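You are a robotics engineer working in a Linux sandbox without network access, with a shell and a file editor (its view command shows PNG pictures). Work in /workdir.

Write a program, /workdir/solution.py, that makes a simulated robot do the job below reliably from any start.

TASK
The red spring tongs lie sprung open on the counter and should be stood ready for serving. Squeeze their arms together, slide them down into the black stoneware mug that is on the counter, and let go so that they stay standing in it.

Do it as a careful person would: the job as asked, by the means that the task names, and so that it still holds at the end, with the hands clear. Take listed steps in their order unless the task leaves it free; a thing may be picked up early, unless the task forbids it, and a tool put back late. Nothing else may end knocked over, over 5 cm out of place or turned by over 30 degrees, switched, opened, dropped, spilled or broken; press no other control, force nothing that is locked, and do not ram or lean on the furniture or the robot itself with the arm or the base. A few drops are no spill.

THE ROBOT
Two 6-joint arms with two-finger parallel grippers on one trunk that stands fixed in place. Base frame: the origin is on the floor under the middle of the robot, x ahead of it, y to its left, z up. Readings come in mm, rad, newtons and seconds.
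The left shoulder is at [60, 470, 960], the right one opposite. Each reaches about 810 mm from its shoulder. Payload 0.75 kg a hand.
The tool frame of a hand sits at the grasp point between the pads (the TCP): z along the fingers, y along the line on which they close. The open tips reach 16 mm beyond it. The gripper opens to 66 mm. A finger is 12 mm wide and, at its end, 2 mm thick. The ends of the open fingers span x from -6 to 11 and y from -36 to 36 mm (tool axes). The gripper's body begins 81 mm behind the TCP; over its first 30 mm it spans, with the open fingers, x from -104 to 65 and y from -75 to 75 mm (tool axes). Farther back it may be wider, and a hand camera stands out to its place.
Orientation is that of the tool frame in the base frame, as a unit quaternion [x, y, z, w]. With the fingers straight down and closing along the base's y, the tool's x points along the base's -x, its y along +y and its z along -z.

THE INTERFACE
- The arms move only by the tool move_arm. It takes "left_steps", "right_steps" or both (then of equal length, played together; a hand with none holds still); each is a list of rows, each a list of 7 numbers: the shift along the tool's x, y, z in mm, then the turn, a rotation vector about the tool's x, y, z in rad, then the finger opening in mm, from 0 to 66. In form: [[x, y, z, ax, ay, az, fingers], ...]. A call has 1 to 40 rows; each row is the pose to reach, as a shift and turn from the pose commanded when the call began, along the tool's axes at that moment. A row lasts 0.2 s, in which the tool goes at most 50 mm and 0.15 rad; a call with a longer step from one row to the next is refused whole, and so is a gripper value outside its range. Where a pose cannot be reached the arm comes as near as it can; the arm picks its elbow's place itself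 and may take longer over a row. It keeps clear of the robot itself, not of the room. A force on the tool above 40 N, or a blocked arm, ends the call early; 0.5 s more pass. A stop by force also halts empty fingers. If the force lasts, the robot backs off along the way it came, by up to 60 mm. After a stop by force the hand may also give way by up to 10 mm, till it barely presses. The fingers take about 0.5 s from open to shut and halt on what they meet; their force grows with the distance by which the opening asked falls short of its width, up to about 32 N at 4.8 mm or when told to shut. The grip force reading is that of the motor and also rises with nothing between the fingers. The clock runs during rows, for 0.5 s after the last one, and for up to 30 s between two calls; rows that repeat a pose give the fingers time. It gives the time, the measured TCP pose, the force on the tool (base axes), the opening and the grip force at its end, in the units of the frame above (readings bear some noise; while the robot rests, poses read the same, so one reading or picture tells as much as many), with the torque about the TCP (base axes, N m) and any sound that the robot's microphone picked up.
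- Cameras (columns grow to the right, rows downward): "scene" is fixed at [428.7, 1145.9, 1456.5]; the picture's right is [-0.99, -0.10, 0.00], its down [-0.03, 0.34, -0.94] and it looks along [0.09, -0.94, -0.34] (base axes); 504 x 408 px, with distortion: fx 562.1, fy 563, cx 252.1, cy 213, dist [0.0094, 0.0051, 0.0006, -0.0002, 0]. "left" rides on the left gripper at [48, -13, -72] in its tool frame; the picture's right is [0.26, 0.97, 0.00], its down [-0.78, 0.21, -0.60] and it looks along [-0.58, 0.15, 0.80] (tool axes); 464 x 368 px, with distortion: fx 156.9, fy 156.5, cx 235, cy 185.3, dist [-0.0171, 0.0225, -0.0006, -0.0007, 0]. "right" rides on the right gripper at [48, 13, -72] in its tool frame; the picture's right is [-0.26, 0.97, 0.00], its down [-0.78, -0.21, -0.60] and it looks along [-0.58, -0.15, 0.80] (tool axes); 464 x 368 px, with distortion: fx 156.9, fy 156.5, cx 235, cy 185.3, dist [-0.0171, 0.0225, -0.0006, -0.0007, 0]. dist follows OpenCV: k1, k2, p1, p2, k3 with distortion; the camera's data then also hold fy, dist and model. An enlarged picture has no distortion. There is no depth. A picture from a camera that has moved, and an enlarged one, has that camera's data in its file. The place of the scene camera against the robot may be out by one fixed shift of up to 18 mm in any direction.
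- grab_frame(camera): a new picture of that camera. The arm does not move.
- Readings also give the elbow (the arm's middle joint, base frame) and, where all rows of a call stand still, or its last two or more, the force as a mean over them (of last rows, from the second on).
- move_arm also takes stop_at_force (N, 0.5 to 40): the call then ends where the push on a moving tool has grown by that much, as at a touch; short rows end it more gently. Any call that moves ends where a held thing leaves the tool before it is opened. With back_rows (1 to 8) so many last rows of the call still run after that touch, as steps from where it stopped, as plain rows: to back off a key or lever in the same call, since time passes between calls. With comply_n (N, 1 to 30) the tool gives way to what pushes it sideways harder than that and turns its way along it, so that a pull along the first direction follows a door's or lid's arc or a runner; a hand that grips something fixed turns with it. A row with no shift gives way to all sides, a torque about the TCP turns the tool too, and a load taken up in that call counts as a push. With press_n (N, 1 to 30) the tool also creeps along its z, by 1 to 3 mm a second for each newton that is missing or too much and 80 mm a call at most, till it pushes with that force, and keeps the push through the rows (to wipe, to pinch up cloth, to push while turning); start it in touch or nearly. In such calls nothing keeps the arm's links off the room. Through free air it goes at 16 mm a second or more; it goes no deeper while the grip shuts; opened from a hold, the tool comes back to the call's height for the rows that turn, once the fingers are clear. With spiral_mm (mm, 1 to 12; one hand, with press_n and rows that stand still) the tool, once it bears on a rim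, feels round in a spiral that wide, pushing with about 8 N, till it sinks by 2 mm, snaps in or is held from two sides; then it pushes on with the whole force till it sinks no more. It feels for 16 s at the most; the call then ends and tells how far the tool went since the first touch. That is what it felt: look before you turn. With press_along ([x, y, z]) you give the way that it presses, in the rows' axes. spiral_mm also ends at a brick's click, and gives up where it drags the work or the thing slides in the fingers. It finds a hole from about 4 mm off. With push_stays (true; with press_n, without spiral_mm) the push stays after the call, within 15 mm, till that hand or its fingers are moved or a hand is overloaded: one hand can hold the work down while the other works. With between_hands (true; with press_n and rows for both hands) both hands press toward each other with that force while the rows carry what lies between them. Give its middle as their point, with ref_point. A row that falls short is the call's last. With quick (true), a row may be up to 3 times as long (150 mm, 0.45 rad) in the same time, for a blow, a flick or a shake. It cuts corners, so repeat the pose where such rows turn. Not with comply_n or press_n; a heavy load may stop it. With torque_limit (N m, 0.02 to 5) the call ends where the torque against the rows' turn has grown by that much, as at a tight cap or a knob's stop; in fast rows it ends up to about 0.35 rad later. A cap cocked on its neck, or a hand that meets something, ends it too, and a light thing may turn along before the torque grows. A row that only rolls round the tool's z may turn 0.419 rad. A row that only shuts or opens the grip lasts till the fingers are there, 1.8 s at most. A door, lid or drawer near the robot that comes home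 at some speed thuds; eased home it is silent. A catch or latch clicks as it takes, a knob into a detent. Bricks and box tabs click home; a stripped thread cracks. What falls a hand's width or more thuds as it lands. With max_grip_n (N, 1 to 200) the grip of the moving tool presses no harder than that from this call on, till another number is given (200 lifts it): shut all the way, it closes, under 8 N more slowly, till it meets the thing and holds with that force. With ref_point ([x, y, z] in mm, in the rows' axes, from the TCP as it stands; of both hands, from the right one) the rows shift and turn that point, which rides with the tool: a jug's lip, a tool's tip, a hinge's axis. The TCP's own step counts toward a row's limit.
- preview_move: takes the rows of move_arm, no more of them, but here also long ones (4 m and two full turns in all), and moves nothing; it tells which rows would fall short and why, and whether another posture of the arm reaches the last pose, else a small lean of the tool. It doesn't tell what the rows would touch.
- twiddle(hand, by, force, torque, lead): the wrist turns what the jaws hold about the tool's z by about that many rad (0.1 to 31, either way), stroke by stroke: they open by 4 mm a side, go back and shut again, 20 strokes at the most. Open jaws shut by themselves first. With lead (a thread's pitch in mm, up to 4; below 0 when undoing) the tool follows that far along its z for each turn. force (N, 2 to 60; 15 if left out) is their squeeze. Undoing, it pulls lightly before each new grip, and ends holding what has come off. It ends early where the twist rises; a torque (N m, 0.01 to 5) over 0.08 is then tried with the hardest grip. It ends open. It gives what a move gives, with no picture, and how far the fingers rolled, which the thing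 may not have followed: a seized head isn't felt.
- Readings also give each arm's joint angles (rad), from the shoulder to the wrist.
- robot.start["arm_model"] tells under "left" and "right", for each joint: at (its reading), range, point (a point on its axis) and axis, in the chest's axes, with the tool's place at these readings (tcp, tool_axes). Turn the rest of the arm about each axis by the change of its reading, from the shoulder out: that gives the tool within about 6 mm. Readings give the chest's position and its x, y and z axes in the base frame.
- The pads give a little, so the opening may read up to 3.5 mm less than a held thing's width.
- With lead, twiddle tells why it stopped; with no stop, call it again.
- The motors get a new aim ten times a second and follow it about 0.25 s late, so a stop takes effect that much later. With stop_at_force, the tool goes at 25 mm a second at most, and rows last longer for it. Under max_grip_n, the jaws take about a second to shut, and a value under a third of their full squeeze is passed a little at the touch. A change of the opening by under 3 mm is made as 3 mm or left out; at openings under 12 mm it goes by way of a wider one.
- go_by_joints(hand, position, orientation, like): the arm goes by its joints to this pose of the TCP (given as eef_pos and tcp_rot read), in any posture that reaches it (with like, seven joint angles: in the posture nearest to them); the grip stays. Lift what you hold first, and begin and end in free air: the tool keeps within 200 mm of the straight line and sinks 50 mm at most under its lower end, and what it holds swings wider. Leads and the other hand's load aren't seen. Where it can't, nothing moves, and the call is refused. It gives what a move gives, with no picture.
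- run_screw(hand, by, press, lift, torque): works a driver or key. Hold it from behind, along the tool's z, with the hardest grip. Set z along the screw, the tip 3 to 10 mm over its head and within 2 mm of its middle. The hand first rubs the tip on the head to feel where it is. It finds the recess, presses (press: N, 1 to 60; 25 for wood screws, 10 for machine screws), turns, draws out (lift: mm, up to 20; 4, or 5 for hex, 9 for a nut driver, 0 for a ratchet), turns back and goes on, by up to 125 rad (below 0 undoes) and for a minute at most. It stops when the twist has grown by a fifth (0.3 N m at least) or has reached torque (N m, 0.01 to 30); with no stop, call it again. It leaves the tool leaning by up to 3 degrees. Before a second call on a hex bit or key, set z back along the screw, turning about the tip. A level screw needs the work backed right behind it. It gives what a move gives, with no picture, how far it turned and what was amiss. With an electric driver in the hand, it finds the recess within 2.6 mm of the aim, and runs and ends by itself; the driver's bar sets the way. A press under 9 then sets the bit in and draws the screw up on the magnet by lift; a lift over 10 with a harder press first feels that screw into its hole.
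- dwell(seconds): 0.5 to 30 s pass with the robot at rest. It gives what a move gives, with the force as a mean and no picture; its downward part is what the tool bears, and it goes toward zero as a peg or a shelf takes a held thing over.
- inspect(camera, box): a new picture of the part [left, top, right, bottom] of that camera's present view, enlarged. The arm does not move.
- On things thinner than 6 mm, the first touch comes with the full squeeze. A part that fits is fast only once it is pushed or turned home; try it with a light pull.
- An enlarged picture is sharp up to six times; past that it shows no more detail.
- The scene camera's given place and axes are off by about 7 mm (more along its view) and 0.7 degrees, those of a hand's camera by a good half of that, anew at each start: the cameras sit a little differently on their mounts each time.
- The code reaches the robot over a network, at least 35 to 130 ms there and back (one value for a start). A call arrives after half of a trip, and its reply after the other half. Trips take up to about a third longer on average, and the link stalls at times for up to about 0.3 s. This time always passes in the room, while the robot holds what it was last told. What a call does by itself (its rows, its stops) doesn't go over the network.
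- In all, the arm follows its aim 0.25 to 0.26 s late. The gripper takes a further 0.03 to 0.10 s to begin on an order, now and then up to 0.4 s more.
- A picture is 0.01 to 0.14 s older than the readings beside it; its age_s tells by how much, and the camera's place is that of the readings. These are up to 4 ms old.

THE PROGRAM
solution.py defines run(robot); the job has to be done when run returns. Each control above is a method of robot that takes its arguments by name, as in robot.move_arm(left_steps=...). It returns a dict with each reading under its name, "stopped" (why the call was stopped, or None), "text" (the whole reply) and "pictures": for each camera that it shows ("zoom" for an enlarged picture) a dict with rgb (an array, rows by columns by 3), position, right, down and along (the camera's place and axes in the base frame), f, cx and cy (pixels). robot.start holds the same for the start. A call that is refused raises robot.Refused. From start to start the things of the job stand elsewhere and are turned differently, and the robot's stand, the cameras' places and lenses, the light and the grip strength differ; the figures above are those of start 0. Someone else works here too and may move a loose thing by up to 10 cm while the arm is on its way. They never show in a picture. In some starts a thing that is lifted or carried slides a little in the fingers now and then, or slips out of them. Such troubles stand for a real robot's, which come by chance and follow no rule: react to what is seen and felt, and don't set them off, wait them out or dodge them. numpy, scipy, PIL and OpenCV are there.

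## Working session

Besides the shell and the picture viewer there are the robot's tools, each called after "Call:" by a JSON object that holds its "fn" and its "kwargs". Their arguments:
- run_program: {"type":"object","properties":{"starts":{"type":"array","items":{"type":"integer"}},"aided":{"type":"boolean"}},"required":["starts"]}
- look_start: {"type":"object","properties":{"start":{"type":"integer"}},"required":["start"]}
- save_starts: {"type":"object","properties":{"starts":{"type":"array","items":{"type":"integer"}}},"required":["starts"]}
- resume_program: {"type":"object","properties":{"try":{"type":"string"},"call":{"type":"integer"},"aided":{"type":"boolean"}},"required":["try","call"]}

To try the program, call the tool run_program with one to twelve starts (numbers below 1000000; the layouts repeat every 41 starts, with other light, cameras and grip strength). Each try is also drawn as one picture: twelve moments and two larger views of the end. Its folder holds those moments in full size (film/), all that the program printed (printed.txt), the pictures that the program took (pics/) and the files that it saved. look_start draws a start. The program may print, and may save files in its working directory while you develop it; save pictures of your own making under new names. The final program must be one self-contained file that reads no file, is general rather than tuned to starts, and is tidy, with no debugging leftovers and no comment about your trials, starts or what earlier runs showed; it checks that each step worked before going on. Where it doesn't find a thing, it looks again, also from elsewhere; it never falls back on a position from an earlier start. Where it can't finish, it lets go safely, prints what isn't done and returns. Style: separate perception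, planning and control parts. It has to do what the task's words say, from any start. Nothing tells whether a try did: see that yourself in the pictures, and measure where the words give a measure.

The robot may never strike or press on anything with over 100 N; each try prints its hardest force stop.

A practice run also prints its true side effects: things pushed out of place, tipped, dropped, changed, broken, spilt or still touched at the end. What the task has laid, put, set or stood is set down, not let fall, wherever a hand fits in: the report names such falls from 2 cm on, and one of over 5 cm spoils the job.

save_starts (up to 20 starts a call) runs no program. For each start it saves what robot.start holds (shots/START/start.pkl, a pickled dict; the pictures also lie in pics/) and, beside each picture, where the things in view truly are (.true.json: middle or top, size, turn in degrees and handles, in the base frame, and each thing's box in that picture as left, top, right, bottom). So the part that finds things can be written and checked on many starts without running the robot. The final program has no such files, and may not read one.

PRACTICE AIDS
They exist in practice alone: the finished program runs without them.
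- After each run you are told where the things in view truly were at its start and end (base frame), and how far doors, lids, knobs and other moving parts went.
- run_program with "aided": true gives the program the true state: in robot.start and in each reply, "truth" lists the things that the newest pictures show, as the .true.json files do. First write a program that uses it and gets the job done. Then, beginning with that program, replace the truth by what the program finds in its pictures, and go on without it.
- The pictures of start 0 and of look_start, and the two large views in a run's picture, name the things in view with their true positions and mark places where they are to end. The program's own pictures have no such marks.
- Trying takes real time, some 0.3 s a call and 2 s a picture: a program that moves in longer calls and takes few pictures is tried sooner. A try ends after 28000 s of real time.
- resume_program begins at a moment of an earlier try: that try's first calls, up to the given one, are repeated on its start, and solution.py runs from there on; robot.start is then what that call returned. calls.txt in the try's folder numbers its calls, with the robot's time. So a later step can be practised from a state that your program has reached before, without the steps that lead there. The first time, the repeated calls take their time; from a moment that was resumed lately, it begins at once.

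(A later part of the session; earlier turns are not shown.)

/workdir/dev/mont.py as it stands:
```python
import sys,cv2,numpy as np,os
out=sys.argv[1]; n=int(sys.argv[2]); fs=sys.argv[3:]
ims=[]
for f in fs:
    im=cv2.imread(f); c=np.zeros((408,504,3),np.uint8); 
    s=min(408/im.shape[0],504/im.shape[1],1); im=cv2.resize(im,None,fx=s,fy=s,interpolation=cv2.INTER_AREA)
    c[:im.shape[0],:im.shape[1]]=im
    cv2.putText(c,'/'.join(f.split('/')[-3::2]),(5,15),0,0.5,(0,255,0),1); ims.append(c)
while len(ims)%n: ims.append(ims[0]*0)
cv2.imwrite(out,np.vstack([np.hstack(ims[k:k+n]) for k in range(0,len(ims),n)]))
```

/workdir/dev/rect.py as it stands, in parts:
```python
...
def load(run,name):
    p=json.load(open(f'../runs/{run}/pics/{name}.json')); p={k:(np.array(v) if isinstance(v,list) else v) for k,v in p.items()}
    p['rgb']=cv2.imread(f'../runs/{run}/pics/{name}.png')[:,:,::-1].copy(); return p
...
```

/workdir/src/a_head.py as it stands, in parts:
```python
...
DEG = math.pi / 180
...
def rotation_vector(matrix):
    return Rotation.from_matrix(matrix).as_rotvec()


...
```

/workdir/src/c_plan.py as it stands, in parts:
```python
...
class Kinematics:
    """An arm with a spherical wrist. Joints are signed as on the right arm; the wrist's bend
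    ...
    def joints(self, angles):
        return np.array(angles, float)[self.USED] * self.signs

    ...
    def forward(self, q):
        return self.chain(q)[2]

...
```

```bash
cd /workdir; ls runs runs/007_start4 runs/007_start4/pics; cat runs/007_start4/printed.txt | cut -c1-220; cat runs/007_start4/calls.txt | head -50
```

```text
runs:
002_start1
004_start4
005_start4
006_start10
006_start4
007_start4
008_start23

runs/007_start4:
calls.txt
film
film.png
log.pkl
pics
printed.txt
solution.py

runs/007_start4/pics:
000_left.json
000_left.png
000_right.json
000_right.png
000_scene.json
000_scene.png
004_left.json
004_left.png
006_left.json
006_left.png
008_left.json
008_left.png
010_left.json
010_left.png
013_left.json
013_left.png
015_left.json
015_left.png
017_left.json
017_left.png
018_zoom.json
018_zoom.png
025_left.json
025_left.png
026_zoom.json
026_zoom.png
027_right.json
027_right.png
028_zoom.json
028_zoom.png
030_left.json
030_left.png
031_zoom.json
031_zoom.png
032_right.json
032_right.png
033_zoom.json
033_zoom.png
036_left.json
036_left.png
037_zoom.json
037_zoom.png
038_right.json
038_right.png
039_zoom.json
039_zoom.png
041_left.json
041_left.png
042_zoom.json
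042_zoom.png
043_right.json
043_right.png
044_zoom.json
044_zoom.png
046_zoom.json
046_zoom.png
047_left.json
047_left.png
050_left.json
050_left.png
051_right.json
051_right.png
052_zoom.json
052_zoom.png
move right [ 300. -400. 1150.] err [-2.8 -3.1  7.3] [ 0.1 -1.2 -0.2] dq [ -9. -17. -11.  -2.   8.  -6.] F [9.3, 2.6, 10.9] gap 65.9 0.1 None 4.4
move left [ 548.4  295.5 1083. ] err [ 0.1 -1.1 -5. ] [0.4 0.3 0. ] dq [-4.  4. 10.  7. -7. -2.] F [-15.8, 4.9, -6.1] gap 65.9 0.1 None 7.3
move left [ 573.   283.5 1007.8] err [ 0.7 -1.7 -1.6] [ 0.2  0.2 -0.3] dq [ -4.  10. -12.   2.   8.   1.] F [1.1, -0.6, 5.5] gap 65.9 0.1 None 9.1
move left [585.2 277.5 970.2] err [-0.7 -0.3 -0.4] [-0.2  0.2 -0.3] dq [ 2. -1.  3. -7.  0.  7.] F [1.4, -1.7, 5.2] gap 65.9 0.1 None 10.5
move left [594.5 273.  942. ] err [ 0.   2.3 -1.9] [0.3 0.2 0.5] dq [ 2.  3.  1.  7.  2. -9.] F [-12.7, 4.6, 0.2] gap 65.9 0.0 None 11.9
move left [594.5 273.  942. ] err [ 0.  -0.9 -0.7] [-0.3  0.2 -0.5] dq [  0.   3.  -2. -11.  -0.  12.] F [-11.1, 3.5, -2.9] gap 65.9 0.1 None 13.1
grip 11.2 20.5 None
{'name': 'tongs', 'centre': [600.0, 269.0, 935.0], 'size': [269.0, 45.0, 30.0], 'yaw': -35.0, 'tilt': 1, 'foot_top_z': [920.0, 951.0], 'handles': [[565.0, 275.0, 936.0]]}
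move left [ 565.1  271.7 1061.9] err [-0.3  1.1 -4.3] [0.2 0.5 0. ] dq [ 2.  4.  9.  1. -2.  2.] F [1.7, -0.2, -9.3] gap 11.2 19.9 None 17.5
{'name': 'tongs', 'centre': [569.0, 269.0, 1051.0], 'size': [269.0, 45.0, 30.0], 'yaw': -35.0, 'tilt': 1, 'foot_top_z': [1035.0, 1066.0], 'handles': [[535.0, 275.0, 1051.0]]}
zoom [131, 200, 198, 279] (408, 504, 3) {'position': array([ -16.1,  699.1, 1246.7]), 'right': array([-0.7224, -0.6915,  0.    ]), 'down': array([-0.152 ,  0.1588, -0.9755]), 'along': array([ 0.6746, -0.7047, -0.2199]), 
(np.float64(4.156158727722833), array([[ 1.16977778e-01, -9.39692621e-01,  3.21393805e-01],
       [-3.21393805e-01, -3.42020143e-01, -8.83022222e-01],
       [ 9.39692621e-01,  1.15079156e-16, -3.42020143e-01]]), -70, array([-0.64442153,  0.45836015,  0.91197266, -0.8061909 ,  0.79044619,
       -2.289605  ]))
move right [ 360.6 -151.3 1168.9] err [ 3.5  3.  -7.3] [-0.3  0.9 -0.1] dq [-5. 19. -0. 12. -3. -5.] F [-4.4, -5.6, -3.9] gap 65.9 0.0 None 21.0
move left [ 508.    5. 1214.] err [-1.9 -0.3  4.3] [-0.1 -0.6  0.2] dq [ -5.  -8.   4.   8. -10.  -3.] F [-4.8, 5.3, -2.9] gap 11.2 19.2 None 30.6
move left [ 508.    5. 1179.] err [ 2.9 -0.3 -7.4] [ 0.8  0.4 -0. ] dq [ 2. 13. -6. 10.  5. -4.] F [21.2, -15.5, 6.2] gap 11.2 19.8 None 32.0
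{'name': 'tongs', 'centre': [521.0, -3.0, 1175.0], 'size': [269.0, 45.0, 30.0], 'yaw': -15.0, 'tilt': 96, 'foot_top_z': [1038.0, 1312.0], 'handles': [[529.0, 4.0, 1208.0]]}
zoom [129, 179, 271, 324] (374, 464, 3) {'position': array([ 505.4,   57.5, 1243.3]), 'right': array([-0.8756, -0.4179,  0.2422]), 'down': array([-0.4813,  0.7113, -0.5123]), 'along': array([ 0.0418, -0.5651, -0.8239]), 
zoom [243, 38, 380, 297] (408, 504, 3) {'position': array([ -16.1,  699.1, 1246.7]), 'right': array([-0.7224, -0.6915,  0.    ]), 'down': array([-0.152 ,  0.1588, -0.9755]), 'along': array([ 0.6746, -0.7047, -0.2199]), '
move left [ 508.    5. 1124.] err [-2.6 -0.6 -1.3] [-0.3  0.3 -0.1] dq [ -4.  -6.  15. -20.  -9.  15.] F [19.4, -13.5, 2.3] gap 11.2 19.4 None 33.5
{'name': 'tongs', 'centre': [517.0, -2.0, 1126.0], 'size': [269.0, 45.0, 30.0], 'yaw': -19.0, 'tilt': 97, 'foot_top_z': [989.0, 1263.0], 'handles': [[525.0, 5.0, 1159.0]]}
zoom [108, 162, 280, 333] (374, 464, 3) {'position': array([ 499.5,   58.3, 1193.4]), 'right': array([-0.8772, -0.4115,  0.2474]), 'down': array([-0.4782,  0.7028, -0.5267]), 'along': array([ 0.043 , -0.5803, -0.8133]), 
zoom [243, 75, 380, 297] (408, 504, 3) {'position': array([ -16.1,  699.1, 1246.7]), 'right': array([-0.7224, -0.6915,  0.    ]), 'down': array([-0.152 ,  0.1588, -0.9755]), 'along': array([ 0.6746, -0.7047, -0.2199]), '
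move left [ 508.    5. 1074.] err [1.1 2.5 7.2] [ 0.1 -0.6  0.3] dq [  2. -10.  -3.  15.  -3. -10.] F [1.0, -0.8, 3.7] gap 11.2 19.9 None 35.3
{'name': 'tongs', 'centre': [522.0, 1.0, 1084.0], 'size': [269.0, 45.0, 30.0], 'yaw': -15.0, 'tilt': 97, 'foot_top_z': [946.0, 1221.0], 'handles': [[529.0, 8.0, 1117.0]]}
zoom [98, 141, 301, 344] (374, 464, 3) {'position': array([ 502. ,   61. , 1151.9]), 'right': array([-0.8783, -0.4183,  0.2315]), 'down': array([-0.4744,  0.7027, -0.5302]), 'along': array([ 0.0592, -0.5754, -0.8157]), '
zoom [243, 108, 380, 297] (408, 504, 3) {'position': array([ -16.1,  699.1, 1246.7]), 'right': array([-0.7224, -0.6915,  0.    ]), 'down': array([-0.152 ,  0.1588, -0.9755]), 'along': array([ 0.6746, -0.7047, -0.2199]), 
move left [ 508.    5. 1064.] err [-2.3 -2.8  2.9] [-0.3 -0.1 -0.2] dq [-7. -0. -3. -4. -1.  2.] F [2.0, 0.2, 5.0] gap 11.2 19.7 None 36.6
{'name': 'tongs', 'centre': [519.0, -4.0, 1069.0], 'size': [269.0, 45.0, 30.0], 'yaw': -10.0, 'tilt': 95, 'foot_top_z': [932.0, 1206.0], 'handles': [[527.0, 2.0, 1103.0]]}
zoom [74, 133, 303, 357] (374, 464, 3) {'position': array([ 499.6,   56.3, 1137.7]), 'right': array([-0.8801, -0.4086,  0.2419]), 'down': array([-0.4726,  0.7041, -0.53  ]), 'along': array([ 0.0463, -0.5808, -0.8128]), '
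zoom [243, 115, 380, 297] (408, 504, 3) {'position': array([ -16.1,  699.1, 1246.7]), 'right': array([-0.7224, -0.6915,  0.    ]), 'down': array([-0.152 ,  0.1588, -0.9755]), 'along': array([ 0.6746, -0.7047, -0.2199]), 
grip 65.9 0.0 None
zoom [243, 115, 380, 297] (408, 504, 3) {'position': array([ -16.1,  699.1, 1246.7]), 'right': array([-0.7224, -0.6915,  0.    ]), 'down': array([-0.152 ,  0.1588, -0.9755]), 'along': array([ 0.6746, -0.7047, -0.2199]), 
move left [ 474.    91.  1100.3] err [2.7 3.  0.7] [-0.1  0.4  0.1] dq [ 9.  3. -7.  5. 10. -9.] F [14.5, -8.6, -0.4] gap 65.9 0.0 None 41.2
{'name': 'tongs', 'centre': [491.0, -42.0, 1062.0], 'size': [269.0, 45.0, 30.0], 'yaw': 88.0, 'tilt': 67, 'foot_top_z': [932.0, 1192.0], 'handles': [[505.0, -55.0, 1091.0]]}
zoom [243, 115, 380, 297] (408, 504, 3) {'position': array([ -16.1,  699.1, 1246.7]), 'right': array([-0.7224, -0.6915,  0.    ]), 'down': array([-0.152 ,  0.1588, -0.9755]), 'along': array([ 0.6746, -0.7047, -0.2199]), 
1 4.4 s move_arm
2 7.3 s move_arm
3 7.4 s grab_frame
4 9.1 s move_arm
5 9.2 s grab_frame
6 10.5 s move_arm
7 10.6 s grab_frame
8 11.9 s move_arm
9 12.0 s grab_frame
10 13.1 s move_arm
11 13.2 s grab_frame
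12 15.3 s move_arm
13 15.4 s grab_frame
14 17.5 s move_arm
15 17.6 s grab_frame
16 17.6 s inspect
17 21.0 s move_arm
18 29.7 s move_arm
19 30.6 s move_arm
20 32.0 s move_arm
21 32.0 s grab_frame
22 32.0 s inspect
23 32.1 s grab_frame
24 32.1 s inspect
25 33.5 s move_arm
26 33.6 s grab_frame
27 33.6 s inspect
28 33.7 s grab_frame
29 33.7 s inspect
30 35.3 s move_arm
31 35.3 s grab_frame
32 35.4 s inspect
33 35.4 s grab_frame
34 35.5 s inspect
35 36.6 s move_arm
36 36.7 s grab_frame
37 36.7 s inspect
38 36.8 s grab_frame
39 36.8 s inspect
40 39.2 s move_arm
41 39.2 s inspect
42 39.3 s grab_frame
43 41.2 s move_arm
44 41.3 s grab_frame
45 41.4 s grab_frame
46 41.4 s inspect
```

View /workdir/sheet0.png

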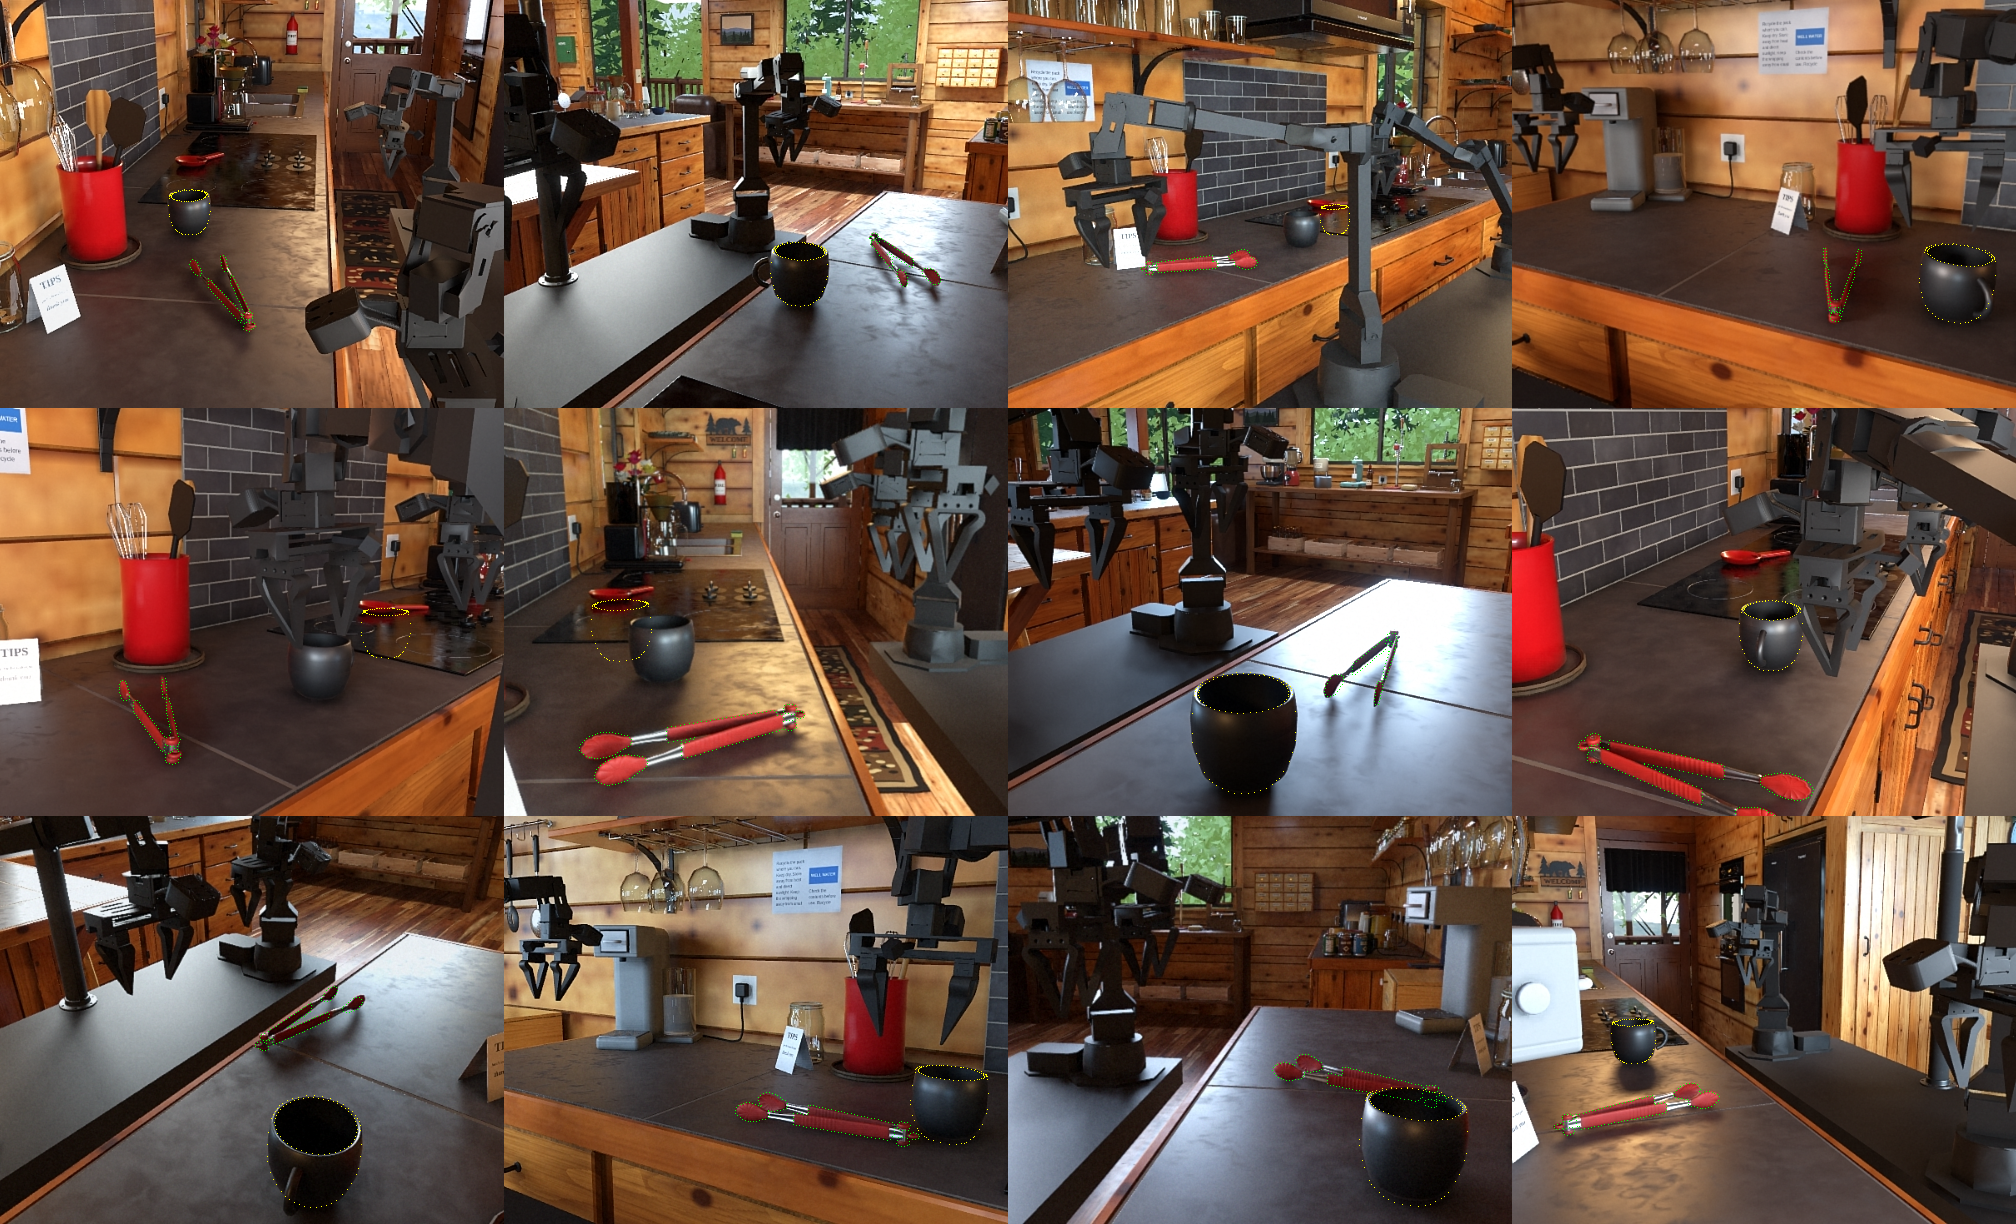

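```bash
cd /workdir; P=runs/007_start4/pics; python3 dev/mont.py m.png 4 $P/000_left.png $P/000_right.png $P/004_left.png $P/006_left.png $P/008_left.png $P/010_left.png $P/015_left.png $P/025_left.png $P/027_right.png $P/032_right.png $P/043_right.png $P/051_right.png
```

```text
(no output)
```

View /workdir/m.png

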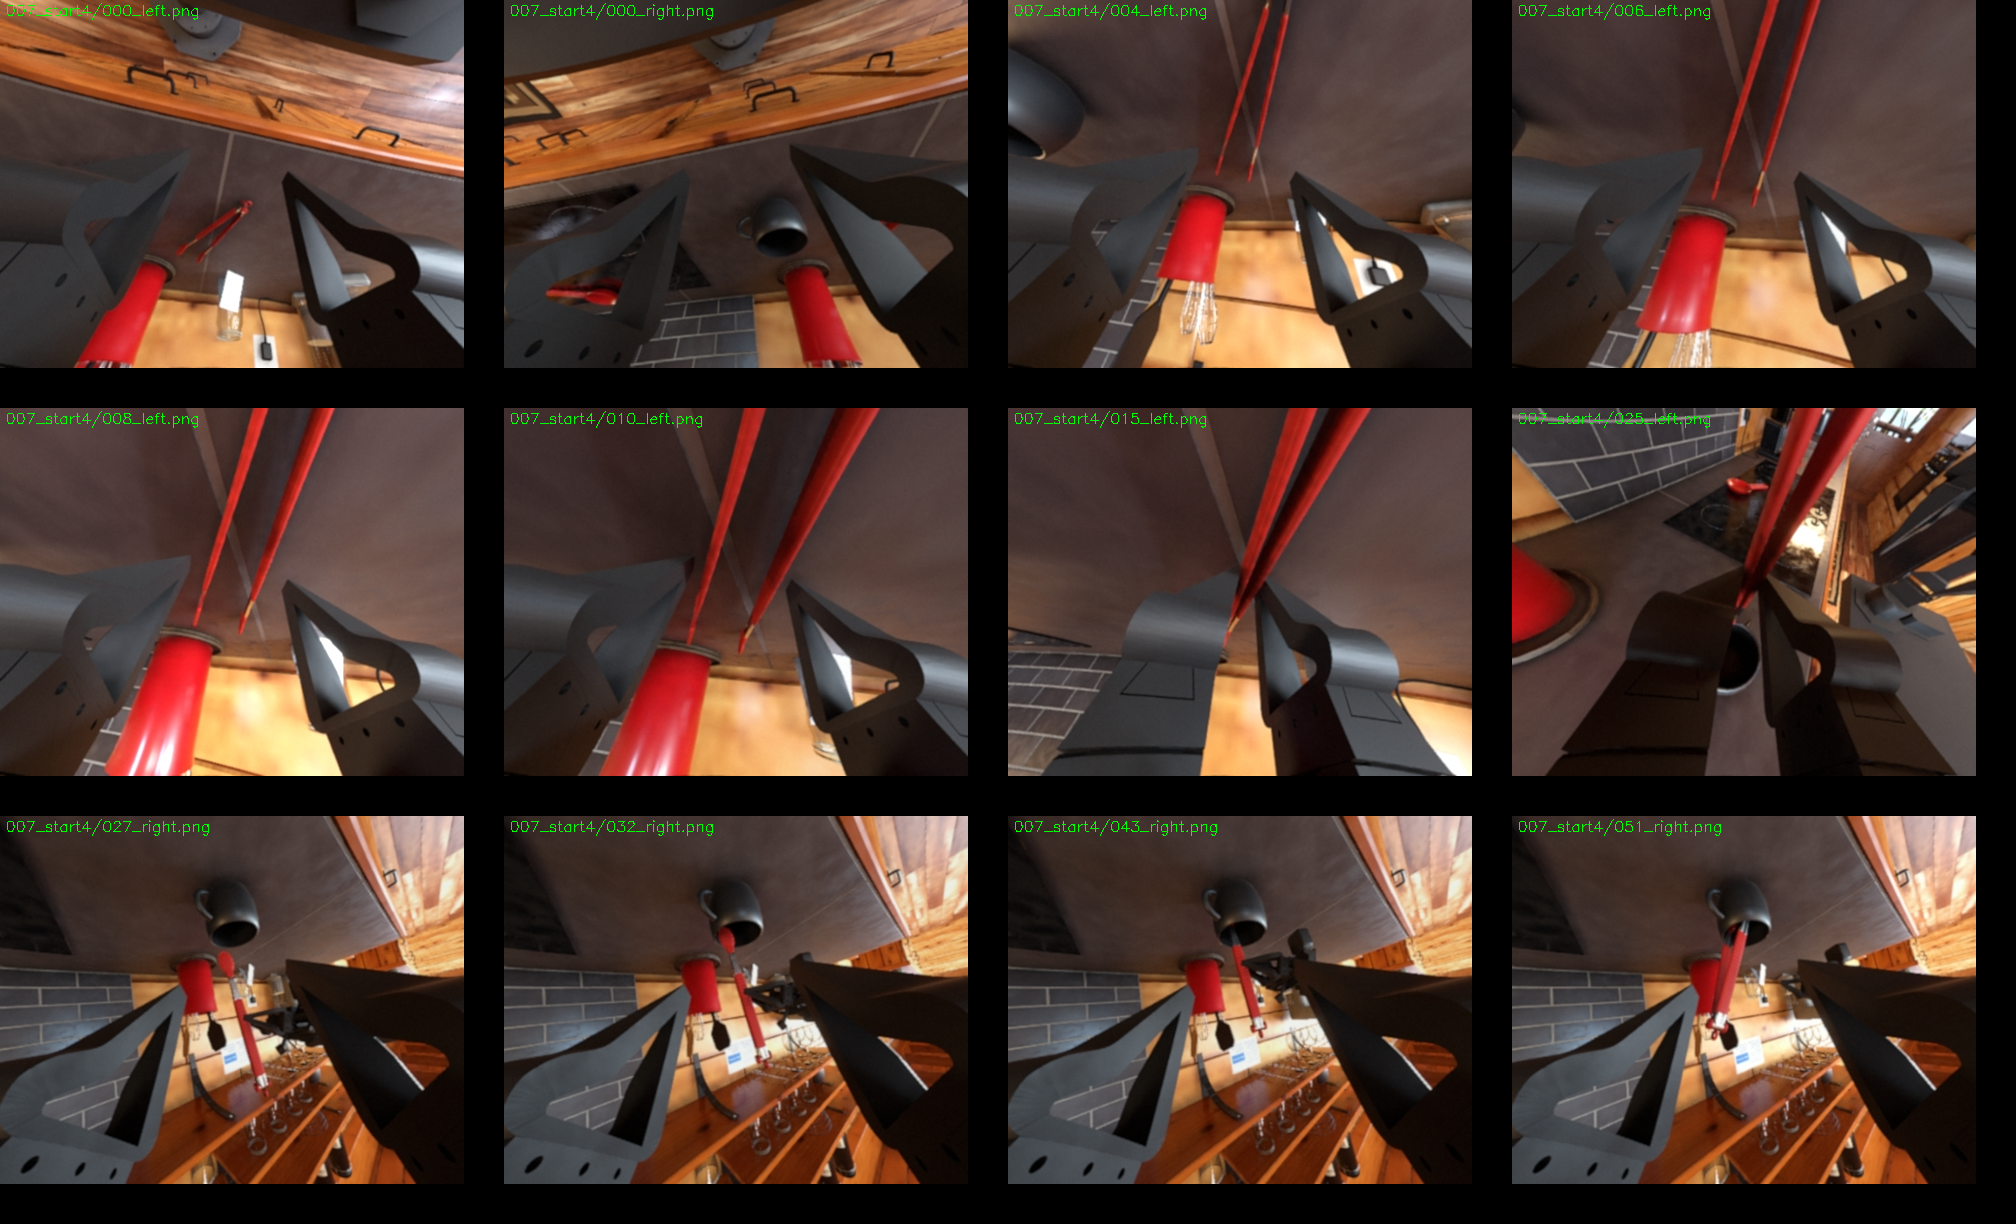

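```bash
cd /workdir/dev; cat > t_fk.py <<'E'
from t_scene import *
exec(open('../src/c_plan.py').read())
L=pickle.load(open('../runs/007_start4/log.pkl','rb'))
s=L[0][2]
K={h:Kinematics(s['arm_model'][h],np.array(s['chest position'])) for h in ('left','right')}
print(K['left'].limits, K['left'].upper,K['left'].fore,K['left'].hand,K['left'].crank,K['left'].shoulder,K['right'].shoulder)
for name,k,o in L:
    if 'left_eef_pos' not in o: print(name,'no readings',list(o)); continue
    if name in('start','move_arm'):
      out=name
      for h in K:
        f=K[h].forward(K[h].joints(o[h+'_joint angles'])); R=Rotation.from_quat(o[h+'_tcp_rot']).as_matrix()
        out+=f" {np.round(f.p-o[h+'_eef_pos'],1)} {np.round(rotation_vector(f.R@R.T)/DEG,1)}"
      print(out)
print([ (n,list(o)) for n,k,o in L if n in('inspect',)][0])
print([ (n,list(o)) for n,k,o in L if n in('grab_frame',)][0])
print([o for n,k,o in L if n=='move_arm'][6]['text'])
z=[o for n,k,o in L if n=='inspect'][1]; print({k:v for k,v in z['pictures']['zoom'].items() if k!='rgb'}, z['text'][:600])
E
python3 t_fk.py | awk '!seen[$0]++' | cut -c1-900; nproc
```

```text
[[-3.05433  3.05433]
 [-1.81514  1.22173]
 [ 0.03491  3.10669]
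 [-3.05433  3.05433]
 [-1.8326   2.19911]
 [-3.05433  3.05433]] 305.81708585361935 300.1033322040926 199.80865847104823 0.19581635490130023 [ 59.9 469.9 959.9] [  59.9 -470.1  959.9]
start [-0.1  0.4 -0.3] [0.  0.  0.1] [-0.7  0.1 -0.9] [-0.1  0.2  0.1]
move_arm [-0.1  0.2 -0.2] [ 0.1 -0.   0.1] [-0.1 -0.4  0.4] [ 0.1 -0.  -0. ]
move_arm [-0.   0.5 -0.2] [ 0. -0. -0.] [-0.  -0.1 -0.5] [-0.   0.2 -0. ]
grab_frame no readings ['stopped', 'text', 'taken', 'truth', 'pictures']
move_arm [ 0.1 -0.2 -0. ] [ 0.   0.1 -0. ] [-0.4 -0.3  0.2] [-0.   0.1 -0. ]
move_arm [ 0.1  0.3 -0. ] [ 0.  -0.   0.1] [-0.3 -0.2  0.3] [-0.   0.1 -0. ]
move_arm [ 0.2  0.3 -0.5] [0. 0. 0.] [-0.4 -0.2 -0.3] [-0.   0.2 -0. ]
move_arm [-0.1 -0.9 -0.3] [ 0.  -0.1 -0.1] [-0.4 -0.2 -0.3] [-0.   0.2 -0. ]
move_arm [ 0.1 -0.  -0.2] [ 0.1 -0.  -0.1] [-0.3 -0.1 -0.2] [-0.   0.2 -0. ]
move_arm [ 0.1  0.3 -0.9] [ 0.1  0.  -0. ] [-0.3 -0.2  0.1] [ 0. -0. -0.]
inspect no readings ['stopped', 'text', '5.18 times; it has an f, cx and cy of its own', 'truth', 'pictures']
move_arm [-0.3 -0.4  0.1] [ 0.  -0.  -0.2] [-0.4  0.1 -0.8] [-0.1  0.1  0.1]
move_arm [-0.1 -0.4 -0.4] [-0. -0.  0.] [ 0.  -0.6  0.1] [-0.1 -0.  -0. ]
move_arm [ 0.4  0.1 -0.4] [-0.1 -0.   0.1] [ 0.1 -0.5  0.5] [-0.  -0.1 -0. ]
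move_arm [0.4 0.2 0.2] [-0.1 -0.1  0.1] [ 0.3 -0.3 -0.5] [-0.1  0.  -0. ]
inspect no readings ['stopped', 'text', '2.57 times; it has an f, cx and cy of its own', 'truth', 'pictures']
inspect no readings ['stopped', 'text', '1.58 times; it has an f, cx and cy of its own', 'truth', 'pictures']
move_arm [ 0.  -0.3  1. ] [-0.2 -0.2  0. ] [ 0.3 -0.4 -0.6] [-0.1  0.  -0. ]
inspect no readings ['stopped', 'text', '2.18 times; it has an f, cx and cy of its own', 'truth', 'pictures']
inspect no readings ['stopped', 'text', '1.84 times; it has an f, cx and cy of its own', 'truth', 'pictures']
move_arm [-0.  -0.2 -1.1] [-0. -0. -0.] [ 0.2 -0.5 -0.7] [-0.1  0.  -0. ]
inspect no readings ['stopped', 'text', '2.16 times; it has an f, cx and cy of its own', 'truth', 'pictures']
move_arm [-0.3 -0.5 -0.6] [-0.  -0.1 -0.1] [ 0.2 -0.5 -0.8] [-0.1  0.  -0. ]
inspect no readings ['stopped', 'text', '1.68 times; it has an f, cx and cy of its own', 'truth', 'pictures']
inspect no readings ['stopped', 'text', '2.25 times; it has an f, cx and cy of its own', 'truth', 'pictures']
move_arm [-0.3 -0.7 -0.3] [ 0.  0. -0.] [ 0.2 -0.4  0.1] [-0.  -0.1 -0. ]
move_arm [-0.2 -0.4 -0.1] [-0.  -0.1 -0. ] [ 0.3 -0.3  0.4] [ 0.1 -0.2 -0. ]
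('inspect', ['stopped', 'text', '5.18 times; it has an f, cx and cy of its own', 'truth', 'pictures'])
('grab_frame', ['stopped', 'text', 'taken', 'truth', 'pictures'])
clock: 15.3
left_eef_pos: [595.1, 271.7, 941.9]
left_tcp_rot: [0.223, 0.959, -0.042, 0.17]
left_force: [-8.7, 3.7, 0.3]
left_mean force: [-8.76, 3.66, -0.52]
left_moment: [0.04, 0.37, -0.02]
left_finger_gap: 11.2
left_gripper_force: 20.5
left_joint angles: [0.339, 0.55, 0.0, 1.206, 0.052, 1.037, -0.138]
left_elbow: [256.0, 401.1, 1184.9]
right_eef_pos: [296.6, -403.4, 1156.4]
right_tcp_rot: [-0.147, 0.983, 0.015, 0.109]
right_force: [5.8, 2.4, 5.0]
right_mean force: [5.3, 2.28, 4.57]
right_moment: [-0.11, 0.16, -0.04]
right_finger_gap: 65.9
right_gripper_force: 0.0
right_joint angles: [0.272, -0.466, 0.0, 1.709, 0.003, 1.681, -0.024]
right_elbow: [-19.1, -491.9, 1255.1]
left joints allow a turn about the tool's z of: [2.793, -3.142]
chest position: [-0.1, -0.1, 959.9]
chest axes: [[1.0, 0.0, 0.0], [0.0, 1.0, 0.0], [0.0, 0.0, 1.0]]
{'position': array([ 505.4,   57.5, 1243.3]), 'right': array([-0.8756, -0.4179,  0.2422]), 'down': array([-0.4813,  0.7113, -0.5123]), 'along': array([ 0.0418, -0.5651, -0.8239]), 'f': 403.3, 'cx': 321.9, 'cy': 16.1, 'age_s': 0.115} 2.57 times; it has an f, cx and cy of its own
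2
```

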